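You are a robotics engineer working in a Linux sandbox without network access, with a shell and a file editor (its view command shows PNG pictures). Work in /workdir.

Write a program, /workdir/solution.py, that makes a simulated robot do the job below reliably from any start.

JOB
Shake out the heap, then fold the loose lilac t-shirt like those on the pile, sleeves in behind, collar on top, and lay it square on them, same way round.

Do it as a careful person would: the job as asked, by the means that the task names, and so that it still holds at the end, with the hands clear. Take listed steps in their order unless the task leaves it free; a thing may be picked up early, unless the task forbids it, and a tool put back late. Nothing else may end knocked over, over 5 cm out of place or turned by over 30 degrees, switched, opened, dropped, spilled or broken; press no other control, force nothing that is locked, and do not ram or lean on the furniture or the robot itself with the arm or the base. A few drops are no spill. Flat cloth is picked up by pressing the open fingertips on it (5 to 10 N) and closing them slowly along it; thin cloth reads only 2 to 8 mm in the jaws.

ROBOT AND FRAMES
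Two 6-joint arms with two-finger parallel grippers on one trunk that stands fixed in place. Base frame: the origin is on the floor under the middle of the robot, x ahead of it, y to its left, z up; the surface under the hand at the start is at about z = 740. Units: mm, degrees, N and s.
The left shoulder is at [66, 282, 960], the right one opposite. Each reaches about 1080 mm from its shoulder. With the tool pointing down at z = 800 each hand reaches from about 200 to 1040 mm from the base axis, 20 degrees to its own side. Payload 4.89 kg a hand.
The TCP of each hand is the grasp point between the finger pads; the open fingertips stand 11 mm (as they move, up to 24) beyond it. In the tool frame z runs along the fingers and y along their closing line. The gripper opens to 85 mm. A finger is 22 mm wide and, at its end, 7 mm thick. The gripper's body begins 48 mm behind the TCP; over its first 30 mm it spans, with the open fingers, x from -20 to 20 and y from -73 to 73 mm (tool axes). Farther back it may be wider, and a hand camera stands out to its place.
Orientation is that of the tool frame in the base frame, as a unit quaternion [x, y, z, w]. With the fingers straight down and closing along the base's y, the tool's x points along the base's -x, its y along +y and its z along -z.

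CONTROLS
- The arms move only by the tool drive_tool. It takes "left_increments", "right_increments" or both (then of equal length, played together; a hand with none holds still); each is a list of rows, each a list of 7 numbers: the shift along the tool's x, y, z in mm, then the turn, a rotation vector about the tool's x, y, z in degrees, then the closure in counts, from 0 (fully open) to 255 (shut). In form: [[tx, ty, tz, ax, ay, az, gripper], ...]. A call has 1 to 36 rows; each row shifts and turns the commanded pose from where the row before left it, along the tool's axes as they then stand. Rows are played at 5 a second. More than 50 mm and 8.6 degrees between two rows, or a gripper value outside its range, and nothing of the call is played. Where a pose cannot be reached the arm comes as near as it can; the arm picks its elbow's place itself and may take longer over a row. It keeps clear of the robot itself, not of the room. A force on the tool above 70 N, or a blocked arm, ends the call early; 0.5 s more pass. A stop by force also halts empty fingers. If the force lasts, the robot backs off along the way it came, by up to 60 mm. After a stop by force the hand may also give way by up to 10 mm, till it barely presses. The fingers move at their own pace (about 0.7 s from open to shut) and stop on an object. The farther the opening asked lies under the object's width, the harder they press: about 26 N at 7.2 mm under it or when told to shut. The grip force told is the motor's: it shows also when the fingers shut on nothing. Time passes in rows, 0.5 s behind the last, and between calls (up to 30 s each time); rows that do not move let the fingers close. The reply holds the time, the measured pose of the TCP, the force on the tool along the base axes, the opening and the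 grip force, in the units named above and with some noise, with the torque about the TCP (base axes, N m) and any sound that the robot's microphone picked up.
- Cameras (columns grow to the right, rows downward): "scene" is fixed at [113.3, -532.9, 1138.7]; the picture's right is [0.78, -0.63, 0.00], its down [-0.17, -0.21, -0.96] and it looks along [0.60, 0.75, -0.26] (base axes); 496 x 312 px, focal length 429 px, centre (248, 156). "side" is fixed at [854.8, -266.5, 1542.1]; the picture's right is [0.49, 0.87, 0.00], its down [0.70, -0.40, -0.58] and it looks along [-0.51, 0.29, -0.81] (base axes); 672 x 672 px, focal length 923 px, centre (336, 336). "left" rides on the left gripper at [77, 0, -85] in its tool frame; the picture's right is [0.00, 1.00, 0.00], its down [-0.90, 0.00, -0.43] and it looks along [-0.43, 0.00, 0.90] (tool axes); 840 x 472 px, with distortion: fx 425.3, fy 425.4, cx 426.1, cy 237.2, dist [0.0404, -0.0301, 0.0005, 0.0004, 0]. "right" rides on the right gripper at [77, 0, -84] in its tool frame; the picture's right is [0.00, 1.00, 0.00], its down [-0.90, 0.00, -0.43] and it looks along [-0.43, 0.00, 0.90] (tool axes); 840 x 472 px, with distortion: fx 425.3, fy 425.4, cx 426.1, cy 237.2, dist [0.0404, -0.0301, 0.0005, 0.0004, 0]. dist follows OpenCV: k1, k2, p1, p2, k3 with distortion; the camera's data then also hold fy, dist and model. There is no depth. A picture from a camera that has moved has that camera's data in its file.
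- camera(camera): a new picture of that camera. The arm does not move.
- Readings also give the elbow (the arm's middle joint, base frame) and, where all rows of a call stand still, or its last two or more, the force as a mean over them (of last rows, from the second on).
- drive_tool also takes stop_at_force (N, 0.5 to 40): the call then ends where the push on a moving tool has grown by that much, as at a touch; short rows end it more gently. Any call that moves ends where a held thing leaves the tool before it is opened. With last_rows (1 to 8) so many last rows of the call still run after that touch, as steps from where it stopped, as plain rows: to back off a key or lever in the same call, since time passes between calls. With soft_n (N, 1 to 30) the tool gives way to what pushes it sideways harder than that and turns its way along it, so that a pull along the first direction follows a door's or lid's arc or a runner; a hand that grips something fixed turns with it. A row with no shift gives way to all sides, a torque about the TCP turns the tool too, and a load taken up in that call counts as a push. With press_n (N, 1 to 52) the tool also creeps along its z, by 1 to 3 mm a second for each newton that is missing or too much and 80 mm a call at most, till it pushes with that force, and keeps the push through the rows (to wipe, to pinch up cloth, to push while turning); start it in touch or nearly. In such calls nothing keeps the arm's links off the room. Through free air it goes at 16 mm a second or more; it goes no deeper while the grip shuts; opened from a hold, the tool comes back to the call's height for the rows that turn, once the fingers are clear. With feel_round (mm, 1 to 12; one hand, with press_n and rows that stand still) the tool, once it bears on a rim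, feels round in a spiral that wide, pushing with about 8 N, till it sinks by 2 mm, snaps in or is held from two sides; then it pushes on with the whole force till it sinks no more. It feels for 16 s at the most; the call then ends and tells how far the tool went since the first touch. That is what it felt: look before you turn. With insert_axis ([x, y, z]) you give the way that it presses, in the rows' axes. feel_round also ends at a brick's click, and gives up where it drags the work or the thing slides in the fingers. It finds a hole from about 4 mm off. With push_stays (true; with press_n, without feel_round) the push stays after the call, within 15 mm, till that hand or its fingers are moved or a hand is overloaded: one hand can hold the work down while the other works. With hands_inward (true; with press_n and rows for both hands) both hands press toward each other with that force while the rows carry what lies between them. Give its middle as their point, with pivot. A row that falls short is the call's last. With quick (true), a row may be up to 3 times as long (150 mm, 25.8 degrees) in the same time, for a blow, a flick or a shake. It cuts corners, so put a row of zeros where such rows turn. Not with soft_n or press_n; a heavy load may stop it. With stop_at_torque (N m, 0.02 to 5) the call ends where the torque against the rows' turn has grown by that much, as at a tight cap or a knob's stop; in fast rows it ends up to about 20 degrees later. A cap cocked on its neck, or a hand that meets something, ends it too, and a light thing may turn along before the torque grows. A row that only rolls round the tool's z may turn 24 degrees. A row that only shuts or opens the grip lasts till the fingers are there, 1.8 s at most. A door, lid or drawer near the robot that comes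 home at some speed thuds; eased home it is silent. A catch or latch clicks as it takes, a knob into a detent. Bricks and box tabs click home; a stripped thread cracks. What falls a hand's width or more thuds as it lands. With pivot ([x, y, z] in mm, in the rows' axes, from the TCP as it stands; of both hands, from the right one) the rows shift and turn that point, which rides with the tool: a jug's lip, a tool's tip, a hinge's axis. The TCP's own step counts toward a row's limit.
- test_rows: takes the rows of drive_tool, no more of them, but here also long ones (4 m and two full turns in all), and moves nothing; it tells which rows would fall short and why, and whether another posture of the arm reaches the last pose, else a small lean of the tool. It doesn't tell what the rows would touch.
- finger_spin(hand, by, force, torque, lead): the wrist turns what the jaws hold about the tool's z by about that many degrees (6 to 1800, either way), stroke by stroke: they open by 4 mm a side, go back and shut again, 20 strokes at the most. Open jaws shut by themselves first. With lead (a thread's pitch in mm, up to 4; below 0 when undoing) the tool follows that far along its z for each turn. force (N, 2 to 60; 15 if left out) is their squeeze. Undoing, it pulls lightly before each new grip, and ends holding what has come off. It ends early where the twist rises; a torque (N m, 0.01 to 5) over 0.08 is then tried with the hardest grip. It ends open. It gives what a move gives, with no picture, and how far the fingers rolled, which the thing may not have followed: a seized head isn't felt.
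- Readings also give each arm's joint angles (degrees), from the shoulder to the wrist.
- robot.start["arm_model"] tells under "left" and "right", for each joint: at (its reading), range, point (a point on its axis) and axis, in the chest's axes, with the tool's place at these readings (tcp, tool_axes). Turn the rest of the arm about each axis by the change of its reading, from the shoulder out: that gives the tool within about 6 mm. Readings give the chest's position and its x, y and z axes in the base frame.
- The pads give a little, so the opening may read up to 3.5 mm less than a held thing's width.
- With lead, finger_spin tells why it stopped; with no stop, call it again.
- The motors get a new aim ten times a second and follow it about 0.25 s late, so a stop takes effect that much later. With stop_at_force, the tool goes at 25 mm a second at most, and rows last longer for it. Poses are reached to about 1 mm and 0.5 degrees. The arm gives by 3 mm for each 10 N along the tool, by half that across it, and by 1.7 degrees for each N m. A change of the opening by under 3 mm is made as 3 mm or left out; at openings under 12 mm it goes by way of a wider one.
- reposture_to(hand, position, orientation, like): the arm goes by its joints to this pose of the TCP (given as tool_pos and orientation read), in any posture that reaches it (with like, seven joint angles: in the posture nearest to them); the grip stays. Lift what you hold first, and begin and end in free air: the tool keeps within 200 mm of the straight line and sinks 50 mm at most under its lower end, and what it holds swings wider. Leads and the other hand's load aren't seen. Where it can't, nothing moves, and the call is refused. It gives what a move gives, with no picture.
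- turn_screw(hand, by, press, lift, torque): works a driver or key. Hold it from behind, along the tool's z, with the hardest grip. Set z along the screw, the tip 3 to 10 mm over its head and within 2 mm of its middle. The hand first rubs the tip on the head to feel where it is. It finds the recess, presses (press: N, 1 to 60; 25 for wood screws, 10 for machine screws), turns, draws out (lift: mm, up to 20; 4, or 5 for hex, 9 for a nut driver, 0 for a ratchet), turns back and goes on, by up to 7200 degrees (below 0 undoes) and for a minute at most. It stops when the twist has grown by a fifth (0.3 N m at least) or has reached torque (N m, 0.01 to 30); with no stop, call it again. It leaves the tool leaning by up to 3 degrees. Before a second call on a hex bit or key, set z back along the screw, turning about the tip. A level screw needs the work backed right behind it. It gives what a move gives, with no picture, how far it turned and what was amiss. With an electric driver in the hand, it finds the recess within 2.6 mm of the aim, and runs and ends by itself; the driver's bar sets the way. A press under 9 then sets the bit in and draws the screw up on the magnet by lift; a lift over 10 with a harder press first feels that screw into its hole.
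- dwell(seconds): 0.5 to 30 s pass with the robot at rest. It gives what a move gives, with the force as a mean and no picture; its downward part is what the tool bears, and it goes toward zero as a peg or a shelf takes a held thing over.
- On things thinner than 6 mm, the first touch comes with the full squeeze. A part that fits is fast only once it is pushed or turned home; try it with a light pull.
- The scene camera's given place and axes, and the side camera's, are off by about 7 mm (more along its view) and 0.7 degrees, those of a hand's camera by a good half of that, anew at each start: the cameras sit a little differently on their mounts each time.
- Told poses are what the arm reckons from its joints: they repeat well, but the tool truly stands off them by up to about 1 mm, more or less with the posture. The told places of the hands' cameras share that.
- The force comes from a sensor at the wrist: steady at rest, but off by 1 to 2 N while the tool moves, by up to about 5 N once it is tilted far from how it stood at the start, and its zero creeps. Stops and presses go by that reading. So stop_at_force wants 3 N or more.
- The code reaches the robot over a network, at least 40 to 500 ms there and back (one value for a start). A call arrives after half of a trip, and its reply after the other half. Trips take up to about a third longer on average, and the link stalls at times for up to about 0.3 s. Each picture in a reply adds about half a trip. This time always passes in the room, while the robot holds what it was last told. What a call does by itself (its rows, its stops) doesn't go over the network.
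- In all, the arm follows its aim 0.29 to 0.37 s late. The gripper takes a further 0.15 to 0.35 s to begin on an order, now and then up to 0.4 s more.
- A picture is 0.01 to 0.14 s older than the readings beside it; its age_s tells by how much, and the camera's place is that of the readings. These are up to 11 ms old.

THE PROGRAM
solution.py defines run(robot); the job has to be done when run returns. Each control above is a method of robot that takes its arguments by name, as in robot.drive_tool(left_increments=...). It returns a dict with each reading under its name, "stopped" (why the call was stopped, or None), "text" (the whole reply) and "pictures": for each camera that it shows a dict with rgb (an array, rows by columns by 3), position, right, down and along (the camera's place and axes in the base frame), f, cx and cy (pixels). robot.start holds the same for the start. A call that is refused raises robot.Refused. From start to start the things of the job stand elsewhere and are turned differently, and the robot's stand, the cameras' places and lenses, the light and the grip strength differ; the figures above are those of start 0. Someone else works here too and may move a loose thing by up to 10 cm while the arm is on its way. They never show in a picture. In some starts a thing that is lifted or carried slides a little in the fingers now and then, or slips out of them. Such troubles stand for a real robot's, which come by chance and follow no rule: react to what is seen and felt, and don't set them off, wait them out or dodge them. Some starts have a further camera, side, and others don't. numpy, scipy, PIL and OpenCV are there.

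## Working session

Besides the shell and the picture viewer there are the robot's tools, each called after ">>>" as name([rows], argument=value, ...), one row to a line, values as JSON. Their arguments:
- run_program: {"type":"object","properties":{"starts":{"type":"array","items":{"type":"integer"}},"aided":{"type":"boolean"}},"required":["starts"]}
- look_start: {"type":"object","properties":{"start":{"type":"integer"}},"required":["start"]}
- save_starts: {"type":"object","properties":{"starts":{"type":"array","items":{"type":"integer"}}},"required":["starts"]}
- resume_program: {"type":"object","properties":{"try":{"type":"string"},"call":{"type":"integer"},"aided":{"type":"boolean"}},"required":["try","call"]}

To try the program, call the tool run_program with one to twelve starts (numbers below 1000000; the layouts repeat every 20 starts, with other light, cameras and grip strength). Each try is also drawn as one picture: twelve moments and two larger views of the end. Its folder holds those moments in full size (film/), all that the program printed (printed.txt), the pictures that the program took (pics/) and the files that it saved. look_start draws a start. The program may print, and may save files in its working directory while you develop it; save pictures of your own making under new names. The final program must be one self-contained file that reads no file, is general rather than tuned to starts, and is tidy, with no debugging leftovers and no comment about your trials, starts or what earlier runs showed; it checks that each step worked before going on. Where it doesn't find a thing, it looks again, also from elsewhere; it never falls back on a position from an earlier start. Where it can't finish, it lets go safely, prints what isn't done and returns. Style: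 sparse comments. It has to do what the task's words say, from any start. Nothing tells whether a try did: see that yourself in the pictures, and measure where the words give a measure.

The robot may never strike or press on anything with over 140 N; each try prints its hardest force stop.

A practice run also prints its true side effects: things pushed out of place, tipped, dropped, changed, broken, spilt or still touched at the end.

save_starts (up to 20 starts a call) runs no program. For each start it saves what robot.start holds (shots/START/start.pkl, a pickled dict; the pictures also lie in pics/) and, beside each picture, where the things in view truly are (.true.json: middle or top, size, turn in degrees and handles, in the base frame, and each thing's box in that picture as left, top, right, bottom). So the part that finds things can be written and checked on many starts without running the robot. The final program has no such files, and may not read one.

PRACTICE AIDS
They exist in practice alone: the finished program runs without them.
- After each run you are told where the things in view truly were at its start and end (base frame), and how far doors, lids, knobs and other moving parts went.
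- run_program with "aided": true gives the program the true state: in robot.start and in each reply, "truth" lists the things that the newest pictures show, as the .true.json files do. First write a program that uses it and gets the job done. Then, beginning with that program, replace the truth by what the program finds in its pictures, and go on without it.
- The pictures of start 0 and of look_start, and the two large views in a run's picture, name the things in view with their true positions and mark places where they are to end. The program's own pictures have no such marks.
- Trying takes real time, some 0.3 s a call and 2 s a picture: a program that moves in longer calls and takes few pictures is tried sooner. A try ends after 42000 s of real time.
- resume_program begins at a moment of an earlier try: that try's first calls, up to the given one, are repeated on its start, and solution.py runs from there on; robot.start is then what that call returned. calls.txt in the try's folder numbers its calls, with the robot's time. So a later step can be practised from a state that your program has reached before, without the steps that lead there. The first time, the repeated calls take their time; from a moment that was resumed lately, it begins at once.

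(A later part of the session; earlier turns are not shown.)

```bash
cd /workdir; cat dev/cloth.py; cat dev/g1.py dev/go.py dev/st.py
```

```text
"""Stand-in cloth (single sheet, mm units)."""
import numpy as np, cv2
from scipy.spatial import Delaunay
from jit import jit
HALF=[(0,0),(238,0),(228,430),(268,392),(352,510),(205,635),(84,688),(75,700),(40,686),(0,682)]
POLY=np.array(HALF+[(-x,y) for x,y in HALF[-2:0:-1]],float)

@jit
def detect(x:'D',v:'D',uv:'D',n:'i',T:'I',nt:'i',head:'I',nxt:'I',CI:'I',CD:'D',cap:'i',th:'d',dt:'d',N:'D'):
    for i in range(16384): head[i]=-1
    for i in range(n):
        a=3*i
        h=(int(x[a]/20.0)&63)*256+(int(x[a+1]/20.0)&31)*8+(int(x[a+2]/20.0)&7)
        nxt[i]=head[h]; head[h]=i
        N[a]=0.0;N[a+1]=0.0;N[a+2]=0.0
    ret=0
    for t in range(0,3*nt,3):
        a=T[t];b=T[t+1];c=T[t+2]
        ax=x[a];ay=x[a+1];az=x[a+2]
        ex=x[b]-ax;ey=x[b+1]-ay;ez=x[b+2]-az
        fx=x[c]-ax;fy=x[c+1]-ay;fz=x[c+2]-az
        nx=ey*fz-ez*fy;ny=ez*fx-ex*fz;nz=ex*fy-ey*fx
        q=nx*nx+ny*ny+nz*nz
        if q<100.0: continue
        l=1.0/sqrt(q);nx*=l;ny*=l;nz*=l
        N[a]+=nx;N[a+1]+=ny;N[a+2]+=nz;N[b]+=nx;N[b+1]+=ny;N[b+2]+=nz;N[c]+=nx;N[c+1]+=ny;N[c+2]+=nz
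        ee=ex*ex+ey*ey+ez*ez;ff=fx*fx+fy*fy+fz*fz;ef=ex*fx+ey*fy+ez*fz
        m=th+4.0
        cu=(uv[a]+uv[b]+uv[c])/3.0;cv=(uv[a+1]+uv[b+1]+uv[c+1])/3.0
        for i in range(int((ax+min(0.0,ex,fx)-m)/20.0),int((ax+max(0.0,ex,fx)+m)/20.0)+1):
            for j in range(int((ay+min(0.0,ey,fy)-m)/20.0),int((ay+max(0.0,ey,fy)+m)/20.0)+1):
                for k in range(int((az+min(0.0,ez,fz)-m)/20.0),int((az+max(0.0,ez,fz)+m)/20.0)+1):
                    g=head[(i&63)*256+(j&31)*8+(k&7)]
                    while g>=0:
                        p=3*g;g=nxt[g]
                        du=uv[p]-cu;dv=uv[p+1]-cv
                        if du*du+dv*dv<400.0: continue
                        px=x[p]-ax;py=x[p+1]-ay;pz=x[p+2]-az
                        d=px*nx+py*ny+pz*nz
                        if abs(d)>m+6.0: continue
                        pe=px*ex+py*ey+pz*ez;pf=px*fx+py*fy+pz*fz
                        u=(ff*pe-ef*pf)/q;w=(ee*pf-ef*pe)/q
                        if u<-0.08 or w<-0.08 or u+w>1.08: continue
                        s=1.0
                        if d<0.0: s=-1.0
                        vn=((v[p]-v[a])*nx+(v[p+1]-v[a+1])*ny+(v[p+2]-v[a+2])*nz)*s
                        if d*s+min(0.0,vn)*dt*1.5>th+1.5 or ret>=cap: continue
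                        o=4*ret;CI[o]=p;CI[o+1]=a;CI[o+2]=b;CI[o+3]=c
                        o=8*ret;CD[o]=1.0-u-w;CD[o+1]=u;CD[o+2]=w;CD[o+3]=nx*s;CD[o+4]=ny*s;CD[o+5]=nz*s
                        CD[o+6]=1.0/(1.0+CD[o]*CD[o]+u*u+w*w);CD[o+7]=min(th,d*s+0.6)
                        ret+=1

@jit
def step(x:'D',v:'D',xp:'D',N:'D',n:'i',E:'I',L:'D',ne:'i',B:'I',K:'D',nb:'i',CI:'I',CD:'D',nc:'i',PI:'I',PD:'D',npin:'i',W:'D',dt:'d',ns:'i',air:'d',damp:'d',mu:'d',muc:'d'):
    for i in range(0,3*n,3):
        l=1.0/sqrt(N[i]*N[i]+N[i+1]*N[i+1]+N[i+2]*N[i+2]+1e-9)
        vn=(v[i]*N[i]+v[i+1]*N[i+1]+v[i+2]*N[i+2])*l
        k=min(0.5,air*abs(vn)*dt*ns)*vn*l; d=1.0-damp*dt*ns
        v[i]=v[i]*d-k*N[i];v[i+1]=v[i+1]*d-k*N[i+1];v[i+2]=v[i+2]*d-k*N[i+2]
    for e in range(ne):
        a=E[2*e];b=E[2*e+1]
        dx=(v[a]-v[b])*0.03;dy=(v[a+1]-v[b+1])*0.03;dz=(v[a+2]-v[b+2])*0.03
        v[a]-=dx;v[a+1]-=dy;v[a+2]-=dz;v[b]+=dx;v[b+1]+=dy;v[b+2]+=dz
    for s in range(ns):
        for i in range(0,3*n,3):
            xp[i]=x[i];xp[i+1]=x[i+1];xp[i+2]=x[i+2]
            x[i]+=v[i]*dt;x[i+1]+=v[i+1]*dt;x[i+2]+=(v[i+2]-9810.0*dt)*dt
        for e in range(0,4*nb,4):
            a=B[e];b=B[e+1];c=B[e+2];f=B[e+3];k0=K[e];k1=K[e+1];k2=K[e+2];k3=K[e+3]
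            dx=k0*x[a]+k1*x[b]+k2*x[c]+k3*x[f];dy=k0*x[a+1]+k1*x[b+1]+k2*x[c+1]+k3*x[f+1];dz=k0*x[a+2]+k1*x[b+2]+k2*x[c+2]+k3*x[f+2]
            x[a]-=k0*dx;x[a+1]-=k0*dy;x[a+2]-=k0*dz;x[b]-=k1*dx;x[b+1]-=k1*dy;x[b+2]-=k1*dz
            x[c]-=k2*dx;x[c+1]-=k2*dy;x[c+2]-=k2*dz;x[f]-=k3*dx;x[f+1]-=k3*dy;x[f+2]-=k3*dz
        for e in range(0,2*ne,2):
            a=E[e];b=E[e+1]
            dx=x[a]-x[b];dy=x[a+1]-x[b+1];dz=x[a+2]-x[b+2]
            k=1.0-L[e]/sqrt(dx*dx+dy*dy+dz*dz+1e-6)
            k=max(k*L[e+1],max(k,-1.0)*0.15*L[e+1])
            dx*=k;dy*=k;dz*=k
            x[a]-=dx;x[a+1]-=dy;x[a+2]-=dz;x[b]+=dx;x[b+1]+=dy;x[b+2]+=dz
        for e in range(nc):
            o=4*e;p=CI[o];a=CI[o+1];b=CI[o+2];c=CI[o+3];o=8*e;k0=CD[o];k1=CD[o+1];k2=CD[o+2];nx=CD[o+3];ny=CD[o+4];nz=CD[o+5]
            dx=x[p]-k0*x[a]-k1*x[b]-k2*x[c];dy=x[p+1]-k0*x[a+1]-k1*x[b+1]-k2*x[c+1];dz=x[p+2]-k0*x[a+2]-k1*x[b+2]-k2*x[c+2]
            d=(CD[o+7]-dx*nx-dy*ny-dz*nz)*0.02
            if d<=0.0: continue
            d+=max(0.0,d-0.02)*20.0
            dx-=xp[p]-k0*xp[a]-k1*xp[b]-k2*xp[c];dy-=xp[p+1]-k0*xp[a+1]-k1*xp[b+1]-k2*xp[c+1];dz-=xp[p+2]-k0*xp[a+2]-k1*xp[b+2]-k2*xp[c+2]
            vn=dx*nx+dy*ny+dz*nz;dx-=vn*nx;dy-=vn*ny;dz-=vn*nz
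            d=max(0.0,d-vn*0.5)
            k=min(1.0,muc*min(d,0.01)/sqrt(dx*dx+dy*dy+dz*dz+1e-14));l=CD[o+6]
            dx=(nx*d-dx*k)*l;dy=(ny*d-dy*k)*l;dz=(nz*d-dz*k)*l
            x[p]+=dx;x[p+1]+=dy;x[p+2]+=dz
            x[a]-=k0*dx;x[a+1]-=k0*dy;x[a+2]-=k0*dz;x[b]-=k1*dx;x[b+1]-=k1*dy;x[b+2]-=k1*dz;x[c]-=k2*dx;x[c+1]-=k2*dy;x[c+2]-=k2*dz
        for i in range(0,3*n,3):
            if x[i]>W[1]: x[i]=W[1]
            if x[i+2]<815.0:
                g=2.0;r=1e3;nx=0.0;ny=0.0
                if x[i]<160.0: g=800.0;r=160.0-x[i];nx=1.0
                elif x[i]>W[0]:
                    g=742.0;r=x[i]-W[0];nx=-1.0
                    if x[i+1]<W[2]: g=762.0;r=W[2]-x[i+1];nx=0.0;ny=1.0
                    dx=(x[i]-W[3])*W[5]+(x[i+1]-W[4])*W[6];dy=(x[i+1]-W[4])*W[5]-(x[i]-W[3])*W[6]
                    if abs(dx)<180.0 and abs(dy)<143.0:
                        g=781.0;r=180.0-abs(dx);k=dx/(abs(dx)+1e-9);nx=k*W[5];ny=k*W[6]
                        if 143.0-abs(dy)<r: r=143.0-abs(dy);k=dy/(abs(dy)+1e-9);nx=-k*W[6];ny=k*W[5]
                d=g-x[i+2]
                if d>0.0:
                    if r<d:
                        if r<30.0 and d<45.0:
                            k=min(r,0.05);x[i]+=nx*k;x[i+1]+=ny*k;x[i+2]+=k*0.6
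                    else:
                        d=min(d,0.5);x[i+2]+=d;dx=x[i]-xp[i];dy=x[i+1]-xp[i+1]
                        k=min(1.0,mu*d/sqrt(dx*dx+dy*dy+1e-14));x[i]-=dx*k;x[i+1]-=dy*k
        for e in range(npin):
            a=PI[e];o=9*e;k=(s+1.0)/ns
            dx=PD[o]+PD[o+3]*k-x[a];dy=PD[o+1]+PD[o+4]*k-x[a+1];dz=PD[o+2]+PD[o+5]*k-x[a+2]
            x[a]+=dx;x[a+1]+=dy;x[a+2]+=dz;PD[o+6]+=dx;PD[o+7]+=dy;PD[o+8]+=dz
        k=1.0/dt
        for i in range(3*n): v[i]=(x[i]-xp[i])*k

@jit
def raster(P:'D',A:'D',T:'I',nt:'i',Z:'D',O:'D',w:'i',h:'i'):
    for t in range(0,3*nt,3):
        a=T[t];b=T[t+1];c=T[t+2]
        if P[a+2]<20.0 or P[b+2]<20.0 or P[c+2]<20.0: continue
        ex=P[b]-P[a];ey=P[b+1]-P[a+1];fx=P[c]-P[a];fy=P[c+1]-P[a+1];q=ex*fy-ey*fx
        if abs(q)<1e-6: continue
        for j in range(int(max(0.0,min(P[a+1],P[b+1],P[c+1]))),int(min(h-1.0,max(P[a+1],P[b+1],P[c+1])))+1):
            for i in range(int(max(0.0,min(P[a],P[b],P[c]))),int(min(w-1.0,max(P[a],P[b],P[c])))+1):
                px=i-P[a];py=j-P[a+1];u=(px*fy-py*fx)/q;v=(ex*py-ey*px)/q
                if u<-1e-6 or v<-1e-6 or u+v>1.000001: continue
                s=1.0-u-v;z=s*P[a+2]+u*P[b+2]+v*P[c+2];o=j*w+i
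                if z<Z[o]:
                    Z[o]=z;o=4*o
                    O[o]=s*A[a]+u*A[b]+v*A[c];O[o+1]=s*A[a+1]+u*A[b+1]+v*A[c+1];O[o+2]=s*A[a+2]+u*A[b+2]+v*A[c+2];O[o+3]=q

def inside(p,poly=POLY): return np.array([cv2.pointPolygonTest(poly.astype(np.float32),(float(a),float(b)),True) for a,b in p])
class Cloth:
    def __init__(s,h=16.0,bend=0.0008,air=0.0022,damp=1.0,mu=0.5,muc=0.4):
        s.air,s.damp,s.mu,s.muc=air,damp,mu,muc
        bd=np.concatenate([np.linspace(a,b,max(1,round(np.linalg.norm(b-a)/h)),endpoint=False) for a,b in zip(POLY,np.roll(POLY,-1,0))])
        g=np.array([((i+0.5*(j%2))*h,j*h*.866) for i in range(-30,30) for j in range(60)])
        uv=np.r_[bd,g[inside(g)>0.55*h]]
        T=Delaunay(uv).simplices; T=T[inside(uv[T].mean(1))>1]
        s.n=n=len(uv); s.uv=np.c_[uv,np.zeros(n)]; ed={}
        for t in T:
            for i in range(3): ed.setdefault(tuple(sorted((t[i],t[(i+1)%3]))),[]).append(t[(i+2)%3])
        keys=list(ed); np.random.RandomState(0).shuffle(keys)
        E=np.array(keys); s.L=np.c_[np.linalg.norm(uv[E[:,0]]-uv[E[:,1]],axis=1),np.full(len(E),0.5)]
        B=[];K=[]
        for k in keys:
            if len(ed[k])==2:
                q=[*k,*ed[k]]; w=np.linalg.svd(np.c_[uv[q],np.ones(4)].T)[2][-1]; B.append(q); K.append(w*np.sqrt(bend))
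        c=lambda a:np.ascontiguousarray(np.array(a)*3,np.int32)
        s.T,s.E,s.B,s.K=c(T),c(E),c(B),np.array(K)
        s.x=s.uv+[0,0,742]; s.v=np.zeros((n,3)); s.xp=s.x.copy(); s.N=s.v.copy()
        s.head=np.zeros(16384,np.int32); s.nxt=np.zeros(n,np.int32); s.CI=np.zeros((20000,4),np.int32); s.CD=np.zeros((20000,8))
        s.key=[int(np.argmin(np.linalg.norm(uv-p,axis=1))) for p in ((-238,0),(238,0),(-352,510),(352,510),(0,682))]
    def advance(s,W,pins,goal,dt=0.0005,ns=10):
        s.nc=detect(s.x,s.v,s.uv,s.n,s.T,len(s.T),s.head,s.nxt,s.CI,s.CD,20000,4.5,dt*ns,s.N)
        PD=np.zeros((len(pins)+1,9)); PD[:-1,:3]=s.x[pins]; PD[:-1,3:6]=goal-s.x[pins]
        step(s.x,s.v,s.xp,s.N,s.n,s.E,s.L,len(s.E),s.B,s.K,len(s.B),s.CI,s.CD,s.nc,(np.r_[pins,0]*3).astype(np.int32),PD,len(pins),W,dt,ns,s.air,s.damp,s.mu,s.muc)
        return -PD[:-1,6:]/ns/dt**2*1e-3*0.15/s.n
if __name__=='__main__':
    import time
    c=Cloth(); print(c.n,len(c.E),len(c.B))
    c.x=np.ascontiguousarray(c.uv[:,[1,0,2]]*[1,-1,1]+[260,-100,742])
    W=np.array([245,995,-470,500,600,1,0.]); pins=np.array([c.key[2]]); p=c.x[pins].copy(); t=time.time()
    for i in range(1400):
        f=c.advance(W,pins,p+[0,0,min(950,i*1.5)])
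        if i%200==199: print(i,c.nc,f.round(2),c.x[c.key].round().tolist(),np.abs(c.v).max().round())
    print(time.time()-t)
import sys, os, time
sys.path.insert(0,'/workdir/dev')
import mock, numpy as np
from go import load
seed=int(sys.argv[1]); up=int(sys.argv[2])
out=f'/tmp/mock/'+os.environ.get('O','a'); t=time.time()
near=mock.NEAR[seed%20]
pc,pa=mock.pile_of(seed%20); y=min(-60,pc[1]-200-352); print('pile',pc,np.degrees(pa),y)
r=mock.Robot(seed,out,flat=((near+50,y),0,up)); os.chdir(out)
m=load('/workdir/dev/sol.py')
init=m.Job.__init__
def ini(self,robot):
    init(self,robot); self.middle=y
m.Job.__init__=ini
for a in sys.argv[3:]:
    k,v=a.split('='); setattr(m.Job,k,eval(v))
nt=m.Job.note; tops=[]
def note(self,*w):
    if w[0] in ('survey','inspect'): tops.append(r.top(None)[:,90:] if w[0]=='survey' else r.top(None)[:,:570])
    if w[0] not in ('pressed','pinched','taut','corners','survey'): nt(self,*w)
    if w[0]==os.environ.get('F'): r.fine=2
    if w[0]=='setback': raise m.Quit()
m.Job.note=note
m.run(r)
if os.environ.get('F'): r.sheet('/workdir/dev/m_%s.png'%os.environ['O'])
import cv2; cv2.imwrite('tops.png',np.hstack([cv2.resize(t,None,fx=.55,fy=.55,interpolation=cv2.INTER_AREA) for t in tops[1:]])[...,::-1]); r.top('end.png'); print('END',seed,'sim',round(r.t),'awake',round(r.awake),'real',round(time.time()-t),'warnings',len(r.warn))
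import sys, importlib.util, time, os
sys.path.insert(0,'/workdir/dev')
import mock, numpy as np
def load(f):
    sp=importlib.util.spec_from_file_location('sol',f); m=importlib.util.module_from_spec(sp); sp.loader.exec_module(m); return m
if __name__=='__main__':
    f=os.path.abspath(sys.argv[1])
    for seed in map(int,sys.argv[2:]):
        out=f'/tmp/mock/{seed}'; t=time.time(); r=mock.Robot(seed,out); os.chdir(out)
        load(f).run(r); r.top('end.png'); print('END',seed,'sim',round(r.t),'awake',round(r.awake),'real',round(time.time()-t),'warnings',len(r.warn))
import sys,cv2,numpy as np
ims=[cv2.imread(f'/tmp/mock/{k}/tops.png') for k in sys.argv[1:]]
W=max(i.shape[1] for i in ims)
cv2.imwrite('/workdir/dev/m.png',np.vstack([np.pad(i,((0,2),(0,W-i.shape[1]),(0,0))) for i in ims]))
```

```bash
cd /workdir; cat dev/mock.py; ls runs; ls runs/013_start5 runs/013_start5/film; nproc; free -g
```

```text
"""Local stand-in for the robot (development only)."""
import numpy as np, cv2, pickle, json, glob, os, time, copy
from scipy.spatial.transform import Rotation as Rot
from cloth import Cloth, raster, POLY
from lib import project, rays
import caps
HANDS=('left','right'); SIDE={'left':1,'right':-1}
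NEAR={k:245 for k in range(20)}; NEAR.update({k:295 for k in (2,7,12,15,17,18,19)}); NEAR[16]=395
EDGE={k:(-420 if k in (2,7,12,15,16,18,19) else -470) for k in range(20)}
def ext(gap): return np.interp(gap,[0,25,39,52,64,85],[24.5,24.5,23,21,18.4,11.5])
def arm(h,p,R):
    """joint points and what is wrong"""
    b=np.array([60,420*SIDE[h],960.]); z=R[:,2]; w=p-242*z; d=w-b; r=np.hypot(*d[:2])
    if r<140: return None,'too near'
    a=np.arctan2(d[1],d[0])+SIDE[h]*np.arcsin(127/r); u=np.array([np.cos(a),np.sin(a),0]); n=np.array([-u[1],u[0],0])
    e=np.cross(z,n); s=np.linalg.norm(e)
    if s<0.2: return None,'wrist singular'
    e/=s; w2=w-100*e; w1=w2+SIDE[h]*127*n; x,y=(w1-b)@u,w1[2]-960; D=np.hypot(x,y)
    if D>816: return None,'joint 3 at its end by %.0f'%(D-816)
    if D<120: return None,'joint 3 folded'
    t=np.arctan2(y,x)+np.arccos((425**2+D*D-392**2)/(2*425*D)); el=b+425*(np.cos(t)*u+[0,0,np.sin(t)])
    q6=np.degrees(np.arctan2(np.cross(-e,R[:,0])@z,-e@R[:,0]))
    P=dict(b=b,el=el,w1=w1,w2=w2,w=w,p=p,cam=p+R@[77,0,-85],n=n,R=R,q=np.array([np.degrees(a),90-np.degrees(t),np.degrees(np.arccos((D*D-425**2-392**2)/(2*425*392))),q6]))
    if abs(q6)>171: return P,'joint 6 at its end'
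    if np.hypot(*d[:2])<268 and w[2]<1150: return P,"the arm would meet the robot's body"
    return P,None
def balls(h,P):
    out=[]; off=-SIDE[h]*137*P['n']
    for a,b,r in ((P['b']+off,P['el']+off,55),(P['el'],P['w1'],45),(P['w1'],P['w2'],45),(P['w2'],P['w'],45),(P['w'],P['p']-P['R'][:,2]*85,41),(P['p']-P['R'][:,2]*60+P['R'][:,1]*42,P['p']-P['R'][:,2]*60-P['R'][:,1]*42,21),(P['p']-P['R'][:,2]*30,P['p'],14),(P['cam'],P['cam'],27)):
        for t in np.linspace(0,1,1+int(np.linalg.norm(b-a)/25)): out.append([*(a+(b-a)*t),r])
    return np.array(out)
def pile_of(k):
    for f in glob.glob(f'/workdir/shots/{k}/pics/*.true.json'):
        for t in json.load(open(f))['things']:
            if t['name'].startswith('folded') and t['centre'][2]>760: return np.array(t['centre'][:2]),np.radians(t['yaw']+90)
def heap(c,seed,W):
    f=f'/workdir/dev/heaps/{seed}.npy'
    if os.path.exists(f): return np.load(f)
    os.makedirs('/workdir/dev/heaps',exist_ok=True)
    r=np.random.RandomState(seed); W=np.array([-900,2000,-2000,5000,5000,1,0.]); c.x=np.ascontiguousarray(c.uv-[0,340,0]+[1000,0,742])
    for k in range(2):
        pins=np.array([r.randint(c.n)]); p=c.x[pins].copy(); top=np.array([[1000,0,1560.]])
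        for i in range(300): c.advance(W,pins,p+(top-p)*min(1,i/220))
        ph=r.rand()*6
        for i in range(420): c.advance(W,pins,top+[40*np.sin(i/30+ph)*min(1,i/50),40*np.cos(i/41+ph)*min(1,i/50),-i*1.75])
        for i in range(150): c.advance(W,np.zeros(0,int),np.zeros((0,3)))
    x=c.x-[*c.x[:,:2].mean(0),0]; np.save(f,x); return x
class Refused(Exception): pass
class Robot:
    Refused=Refused
    def __init__(s,seed,out=None,flat=None,slip=0.0,**kw):
        k=seed%20; s.k=k; s.out=out; s.rng=np.random.RandomState(seed); s.slip=slip
        if out: os.makedirs(out,exist_ok=True); [os.remove(f) for f in glob.glob(out+'/*.jpg')]
        st=pickle.load(open(f'/workdir/shots/{k}/start.pkl','rb')); s.st=st
        s.pc,s.pa=pile_of(k); s.near,s.edge=NEAR[k],EDGE[k]
        s.W=np.array([s.near,s.near+748,-3000,*s.pc,np.cos(s.pa),np.sin(s.pa)],float)
        s.c=c=Cloth(**kw)
        if flat is None:
            x=heap(c,seed%200,s.W); c.x=np.ascontiguousarray(x+[s.near+270,-20,0])
        else:
            hem,ang,up=flat; a=np.radians(ang); u=np.array([np.cos(a),np.sin(a),0]); v=np.array([u[1],-u[0],0])*(1 if up else -1)
            c.x=np.ascontiguousarray(np.r_[hem,742]+c.uv[:,1:2]*u+c.uv[:,:1]*v)
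        c.v[:]=0
        T=c.T.reshape(-1,3)//3; e1,e2=c.uv[T[:,1]]-c.uv[T[:,0]],c.uv[T[:,2]]-c.uv[T[:,0]]; assert (np.cross(e1,e2)[:,2]>0).all()
        s.cmd={h:(np.array(st[h+'_tool_pos'],float),Rot.from_quat(st[h+'_orientation'])) for h in HANDS}
        s.f1={h:np.r_[s.cmd[h][0],s.cmd[h][1].as_matrix().ravel()] for h in HANDS}; s.f2=copy.deepcopy(s.f1); s.f3=copy.deepcopy(s.f1)
        s.gap={h:85. for h in HANDS}; s.want=dict(s.gap); s.pin={h:None for h in HANDS}; s.F={h:np.zeros(3) for h in HANDS}
        s.t=0; s.awake=0; s.calm=0; s.n=0; s.warn=[]; s.said=set()
        s.err={h:(s.rng.randn(3)*2.2,Rot.from_rotvec(s.rng.randn(3)*np.radians(0.22))) for h in HANDS}
        s.cast={h:np.exp(s.rng.randn(3)*0.03) for h in HANDS}; s.ray={}
        s.tex=cv2.imread('/workdir/dev/piletex.png')[...,::-1].astype(np.float32)
        s.run(1.0); s.t=0
        s.start=s.reply(None); s.start['arm_model']=st['arm_model']; s.start['pictures']={}
    def pose(s,h):
        f=s.f3[h]; U,_,V=np.linalg.svd(f[3:].reshape(3,3)); return f[:3],U@V
    def ground(s,p):
        d=p[:2]-s.pc; a,b=d@[np.cos(s.pa),np.sin(s.pa)],d@[-np.sin(s.pa),np.cos(s.pa)]
        if abs(a)<183 and abs(b)<143: return 779
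        if p[0]<160: return 800
        return 0 if p[0]<s.near else 740
    def note(s,m):
        key=(s.n,m[:18])
        if key not in s.said: s.said.add(key); s.warn.append(m); print('   !! call',s.n,m)
    def run(s,T,aim=None):
        dt=0.005; c=s.c
        for i in range(int(round(T/dt))):
            pins=[];goal=[];cnt={}
            for h in HANDS:
                a=aim[h][0]+(aim[h][1]-aim[h][0])*(i+1)*dt/T if aim and h in aim else np.r_[s.cmd[h][0],s.cmd[h][1].as_matrix().ravel()] if i==0 or aim is None and 0 else s.hold[h]
                if i==0:
                    s.hold=getattr(s,'hold',{}); s.hold[h]=a
                k=dt/0.06; s.f1[h]+=(a-s.f1[h])*k; s.f2[h]+=(s.f1[h]-s.f2[h])*k; s.f3[h]+=(s.f2[h]-s.f3[h])*k
                g0=s.gap[h]; s.gap[h]=g=g0+np.clip(s.want[h]-g0,-120*dt,120*dt)
                p=s.f3[h][:3]; R=s.f3[h][3:].reshape(3,3)
                if g<g0 and s.pin[h] is None and g0>12 and p[2]<930 and not getattr(s,'tried'+h,0):
                    setattr(s,'tried'+h,1)
                    tip=p+R[:,2]*ext(g0); L=(c.x-tip)@R; ax=R[:,1]; side=np.cross(ax,[0,0,1]); side/=np.linalg.norm(side); L[:,0]=(c.x-tip)@side
                    m=(np.abs(L[:,0])<13)&(np.abs(L[:,1])<g0/2+6)&(c.x[:,2]-tip[2]>-14)&(c.x[:,2]-tip[2]<35)
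                    if m.any():
                        L=(c.x[m]-p)@R; L2=L.copy(); L2[:,1]*=3/(g0/2+6); L2[:,2]-=np.maximum(0,min(g0/2,np.abs(L[:,1]).max())-np.abs(L[:,1]))*0.8
                        L2[:,2]+=24.5-ext(g0); s.pin[h]=[np.nonzero(m)[0],L,L2,g0]
                if g>=g0: setattr(s,'tried'+h,0)
                if s.pin[h] is not None:
                    if g>g0 and g>10: s.pin[h]=None
                    elif s.slip and p[2]>900 and s.rng.rand()<s.slip*dt: s.pin[h]=None; print('   (slip)',h); s.slipped=h
                    else:
                        idx,L,L2,gs=s.pin[h]; t=1-g/gs; pins.append(idx); goal.append(p+(L+(L2-L)*t)@R.T); cnt[h]=len(idx)
            s.t+=dt
            if pins: s.calm=0
            if s.calm<60:
                s.awake+=dt
                f=c.advance(s.W,np.concatenate(pins) if pins else np.zeros(0,int),np.concatenate(goal) if pins else np.zeros((0,3))); o=0
                for h in cnt: s.F[h]+=(f[o:o+cnt[h]].sum(0)-s.F[h])*0.05; o+=cnt[h]
                if not pins: s.calm+=1 if np.percentile(np.abs(c.v),99.5)<25 else 0.1
            for h in HANDS:
                if h not in cnt: s.F[h]*=0.9
    def truth(s):
        x=s.c.x[s.c.key].round()
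        return [dict(name='lilac t-shirt',own_corners=x[:4].tolist(),neck=x[4].tolist(),lies_open=0,top_z=s.c.x[:,2].max()),dict(name='folded lilac t-shirt',centre=[*s.pc,769],yaw=np.degrees(s.pa)-90)]
    def reply(s,stop,press=None):
        r=dict(stopped=stop,text=stop or '',clock=round(s.t,1),pictures={},truth=s.truth()); r['chest position']=[0,0,960.]
        for h in HANDS:
            p,R=s.pose(h); r[h+'_tool_pos']=p.round(1).tolist(); r[h+'_orientation']=Rot.from_matrix(R).as_quat().round(3).tolist()
            r[h+'_grasp_force']=26.0*(s.want[h]==0)
            r[h+'_finger_gap']=round(max(s.gap[h],3.2 if s.pin[h] is not None else 0),1)
            r[h+'_contact_force']=(s.F[h]+s.rng.randn(3)*0.35+R[:,2]*[3,0,0]*1+[0,5*SIDE[h]*-1*(1+R[2,2]),0]-(R[:,2]*press if press and p[2]<900 else 0)).round(1).tolist()
        return r
    def drive_tool(s,left_increments=None,right_increments=None,quick=False,press_n=None,**kw):
        s.n+=1; inc={h:np.array(v,float) for h,v in zip(HANDS,(left_increments,right_increments)) if v is not None}
        n={len(v) for v in inc.values()}; assert len(n)==1; n=n.pop(); k=3 if quick else 1
        for v in inc.values():
            if not 1<=n<=36 or np.linalg.norm(v[:,:3],axis=1).max()>50*k or np.linalg.norm(v[:,3:6],axis=1).max()>8.6*k or v[:,6].min()<0 or v[:,6].max()>255: s.note('REFUSED rows'); raise Refused('rows too long')
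        s.run(0.15); stop=None
        if press_n:
            for h in inc:
                p,r=s.cmd[h]; z=r.as_matrix()[:,2]; tip=p+z*ext(s.gap[h]); g=s.ground(tip)
                nearby=s.c.x[np.linalg.norm(s.c.x[:,:2]-tip[:2],axis=1)<25,2]; nearby=nearby[nearby<tip[2]+40]
                g+=2+(0.3*(nearby.max()-g) if len(nearby) else 0)+11*np.sqrt(max(0,1-z[2]**2))*0.5
                d=min(80,(g-tip[2])/z[2])
                if d>25: s.note('press travels %.0f'%d)
                s.cmd[h]=(p+z*d,r)
            s.run(0.3)
        for i in range(n):
            aim={};T=0.2;P={}
            for h in HANDS:
                p,r=s.cmd[h]
                if h in inc:
                    row=inc[h][i].copy(); row[2]+=(ext(s.want[h])-ext(85*(1-row[6]/255))) if press_n else 0; q,t=p+r.apply(row[:3]),r*Rot.from_rotvec(row[3:6],degrees=True); P[h],bad=arm(h,q,t.as_matrix())
                    if bad: s.note(f'{h} row {i+1} {bad} at {q.round()}'); stop=f'{h} hand out of reach, approached as far as the arm can: row {i+1} ({bad})'; q,t=p,r; P[h]=None
                    else:
                        P0=arm(h,p,r.as_matrix())[0]
                        if P0: T=max(T,np.abs(P[h]['q']-P0['q']).max()/150)
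                    aim[h]=(np.r_[p,r.as_matrix().ravel()],np.r_[q,t.as_matrix().ravel()]); s.cmd[h]=(q,t); s.want[h]=85*(1-row[6]/255)
                if P.get(h) is None: P[h]=arm(h,s.cmd[h][0],s.cmd[h][1].as_matrix())[0]
            if all(np.abs(v[i,:6]).max()<1e-6 for v in inc.values()): T=max(T,*[abs(s.want[h]-s.gap[h])/120+0.3*(s.want[h]!=s.gap[h]) for h in inc])
            if all(P.values()):
                A,B=balls('left',P['left']),balls('right',P['right'])
                d=(np.linalg.norm(A[:,None,:3]-B[None,:,:3],axis=2)-A[:,3:]-B[:,3]).min()
                if d<120:
                    LR=[(P[h]['p'],P[h]['R']) for h in HANDS]; d,d2=caps.elbow_gap(*LR),caps.gap(*LR)[0]
                    if d<54 or d2<8: s.note('arms near each other %d %d'%(d,d2))
                for h,b in (('left',A),('right',B)):
                    low=min(q[2]-q[3]-s.ground(q) for q in b[b[:,2]<900]) if (b[:,2]<900).any() else 99
                    if low<3: s.note(f'{h} body hits the table {low:.0f}')
                    if (b[:,0]+b[:,3]).max()>s.near+745: s.note(f'{h} hits the wall')
                    p,r=s.cmd[h]; tip=p+r.apply([0,0,ext(s.want[h])])
                    if tip[2]<s.ground(tip)-4: s.note(f'{h} fingertip under the table {tip.round()}')
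            s.slipped=None; s.run(round(T/0.005)*0.005,aim)
            if s.slipped: stop=f'stopped in row {i+1} ({s.slipped} hand): the held thing left the tool'
            if getattr(s,'fine',0) and i%s.fine==0: s.close()
            if stop: break
        s.run(0.6); s.snap()
        return s.reply(stop,press_n)
    def dwell(s,seconds): s.n+=1; s.run(seconds); return s.reply(None)
    def close(s):
        if s.calm>=60: return
        c=(s.c.x.max(0)+s.c.x.min(0))/2; a=np.array([.55,.75,-.37]); a/=np.linalg.norm(a); r=np.cross(a,[0,0,1]); r/=np.linalg.norm(r)
        pic=dict(position=c-a*1500,along=a,right=r,down=np.cross(a,r),f=560.,cx=110.,cy=110.)
        im=s.render(pic,220,220,'close')
        for h in HANDS:
            p,R=s.pose(h); uv=project(pic,np.array([p+R[:,2]*20,p-R[:,2]*120])).astype(int); cv2.line(im,tuple(uv[0]),tuple(uv[1]),(0,0,0),2)
        cv2.putText(im,'%d t%.1f'%(s.n,s.t),(3,14),0,0.45,(255,255,0)); s.frames=getattr(s,'frames',[])+[im]
    def sheet(s,f,cols=8):
        fr=s.frames+[s.frames[0]*0]*(-len(s.frames)%cols); cv2.imwrite(f,np.vstack([np.hstack(fr[i:i+cols]) for i in range(0,len(fr),cols)])[...,::-1])
    def snap(s):
        if s.out and s.calm<60:
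            pic=dict(position=np.array([-350,-350,2200.]),along=np.array([.6,0,-.8]),right=np.array([0,-1.,0]),down=np.array([-.8,0,-.6]),f=430.,cx=290.,cy=215.)
            im=s.render(pic,420,330,'film')
            for h in HANDS:
                p,R=s.pose(h); uv=project(pic,np.array([p+R[:,2]*20,p-R[:,2]*120])).astype(int); cv2.line(im,tuple(uv[0]),tuple(uv[1]),(0,0,0),3)
            cv2.putText(im,'%d t%.0f'%(s.n,s.t),(3,14),0,0.5,(255,255,0)); cv2.imwrite(f'{s.out}/{s.n:03d}.jpg',im[...,::-1])
    def render(s,pic,w,h,key):
        if key not in s.ray:
            u,v=np.meshgrid(np.arange(w),np.arange(h)); q=dict(pic,right=np.array([1.,0,0]),down=np.array([0,1.,0]),along=np.array([0,0,1.]))
            s.ray[key]=rays(q,np.stack([u,v],-1).reshape(-1,2)).reshape(h,w,3).astype(np.float32)
        D=s.ray[key]@np.array([pic['right'],pic['down'],pic['along']],np.float32); o=pic['position']
        im=np.zeros((h,w,3),np.float32)+[25,35,38]; Z=np.full((h,w),1e5)
        def plane(ax,val,test,col):
            t=(val-o[ax])/(D[...,ax]+1e-7)
            P=o+D*t[...,None]; m=(t>0)&(t<Z); m&=test(P); Z[m]=t[m]; im[m]=col(P[m]) if callable(col) else col
        plane(2,740,lambda P:(P[...,0]>s.near)&(P[...,1]>s.edge),[172,184,174])
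        plane(2,740,lambda P:(P[...,0]>s.near-50)&(P[...,1]<s.edge),[100,150,105])
        plane(0,s.near+750,lambda P:P[...,2]>0,[62,82,72]); plane(1,915,lambda P:P[...,2]>0,[62,82,72])
        u=np.array([np.cos(s.pa),np.sin(s.pa)]); v=np.array([-u[1],u[0]])
        def tex(P,sh):
            d=P[...,:2]-s.pc-sh; i=np.clip(220-d@u,0,439).astype(int); j=np.clip(180-d@v,0,359).astype(int); return s.tex[i,j]
        for z,sh,k in ((746,[5,0],.5),(756,[5,0],.8),(768,[0,0],.6),(774,[0,0],1)): plane(2,z,lambda P:tex(np.nan_to_num(P),sh)[...,0]>0,lambda P:tex(P,sh)*k)
        c=s.c; T=c.T.reshape(-1,3)//3; N=np.zeros_like(c.x); fn=np.cross(c.x[T[:,1]]-c.x[T[:,0]],c.x[T[:,2]]-c.x[T[:,0]])
        for k in range(3): np.add.at(N,T[:,k],fn)
        N/=np.linalg.norm(N,axis=1,keepdims=True)+1e-9
        P=np.ascontiguousarray(np.c_[project(pic,c.x),(c.x-o)@pic['along']]); A=np.ascontiguousarray(np.c_[c.uv[:,:2],0.68+0.32*np.abs(N[:,2])]); O=np.zeros((h,w,4)); Z0=Z.copy()
        raster(P,A,c.T,len(T),Z,O,w,h); m=Z<Z0; U,V,sh,q=O[m].T; front=q<0
        dep=np.where(front,100,42); e=np.hypot(U/88,(V-695)/dep); band=(e<1)&(np.hypot(U/66,(V-695)/(dep-24))>1)|(front&(e<1)&(V>660))
        sh=sh*np.where(band,0.92,1+0.03*np.sin(U/12.9*2*np.pi))*np.where(np.abs(e-1)<0.025,0.9,1)*np.where((np.abs(V-20)<1.5)|((V>380)&(np.abs(((np.abs(U)-268)*118-(V-392)*84)/145+15)<1.5))|((V>425)&(np.abs(np.abs(U)-228+(V-430)*0.11)<2)),0.88,1)
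        im[m]=sh[:,None]*[160,152,192]
        Zc=np.minimum(Z,3000).astype(np.float32); ao=np.clip(Zc-cv2.GaussianBlur(Zc,(0,0),3),0,14)/14; im*=(1-0.45*ao)[...,None]
        return np.clip(cv2.GaussianBlur(im,(0,0),0.6),0,255).astype(np.uint8)
    def camera(s,camera):
        h=camera; s.n+=1; s.run(0.25)
        if h not in HANDS: return dict(pictures={h:None},truth=s.truth(),stopped=None)
        p,R=s.pose(h); pic={k:v for k,v in s.st['pictures'][h].items() if k!='rgb'}
        pic.update(position=p+R@[77,0,-85],right=R@[0,1,0],down=R@[-.902,0,-.431],along=R@[-.431,0,.902])
        dp,dr=s.err[h]; E=R@dr.as_matrix()@R.T; true=dict(pic,position=pic['position']+R@dp,**{k:E@pic[k] for k in ('right','down','along')})
        im=s.render(true,840,472,h).astype(np.float32); g=s.gap[h]/2; e=ext(s.gap[h])
        def box(pts):
            pts=pts[(pts-true['position'])@true['along']>15]; uv=project(true,pts); uv=uv[(np.abs(uv)<3000).all(1)]
            if len(uv)>2: cv2.fillConvexPoly(im,cv2.convexHull(uv.astype(np.int32)),(18,20,19))
        for k in (-1,1):
            box(np.array([p+R@[x,k*y,z] for x in(-11,11) for y in(g,g+7) for z in(e,e-40)])); box(np.array([p+R@[x,k*y,z] for x in(-12,12) for y,z in((g+2,e-38),(g+20,e-38),(40,-70),(60,-70))]))
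        o='left' if h=='right' else 'right'; P=arm(o,*s.pose(o))[0]
        for b in (balls(o,P) if P else []):
            d=(b[:3]-true['position'])@true['along']
            if d>b[3] and np.linalg.norm(b[:3]-true['position'])<1.7*d: cv2.circle(im,tuple(project(true,b[None,:3])[0].astype(int)),int(425*b[3]/d),(70,75,75),-1)
        pic['rgb']=np.clip(im*s.cast[h]+s.rng.randn(472,840,1)*2,0,255).astype(np.uint8)
        if s.out: cv2.imwrite(f'{s.out}/c{s.n:03d}_{h}.jpg',pic['rgb'][...,::-1])
        return dict(pictures={h:pic},truth=s.truth(),stopped=None,text='')
    def top(s,f,c=None):
        c=c if c is not None else [s.near+375,80]
        pic=dict(position=np.array([*c,740+5000.]),along=np.array([0,0,-1.]),right=np.array([0,-1.,0]),down=np.array([-1.,0,0]),f=2500.,cx=330.,cy=210.)
        D=s.render(dict(pic,position=np.array([*c,740+2500.]),f=1250.),660,420,'top')
        if f: cv2.imwrite(f,D[...,::-1])
        return D
002_start0
003_start0
004_start1
004_start10
004_start12
004_start13
004_start16
004_start17
004_start18
004_start2
004_start3
004_start5
004_start7
004_start9
005_start0
005_start13
005_start15
005_start19
005_start4
005_start7
006_start0
007_start0
007_start1
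007_start13
007_start16
007_start4
007_start7
008_start0
008_start1
008_start13
008_start16
008_start4
008_start7
009_start0
010_start13
011_start0
011_start1
011_start13
011_start16
011_start4
011_start7
012_start16
013_start0
013_start12
013_start13
013_start5
013_start7
013_start9
runs/013_start5:
calls.txt
film
film.png
pics
printed.txt
solution.py

runs/013_start5/film:
00_0s.png
01_18s.png
02_37s.png
03_62s.png
04_79s.png
05_98s.png
06_124s.png
07_150s.png
08_182s.png
09_217s.png
10_244s.png
11_257s.png
2
               total        used        free      shared  buff/cache   available
Mem:               3           0           3           0           0           3
Swap:              0           0           0
```

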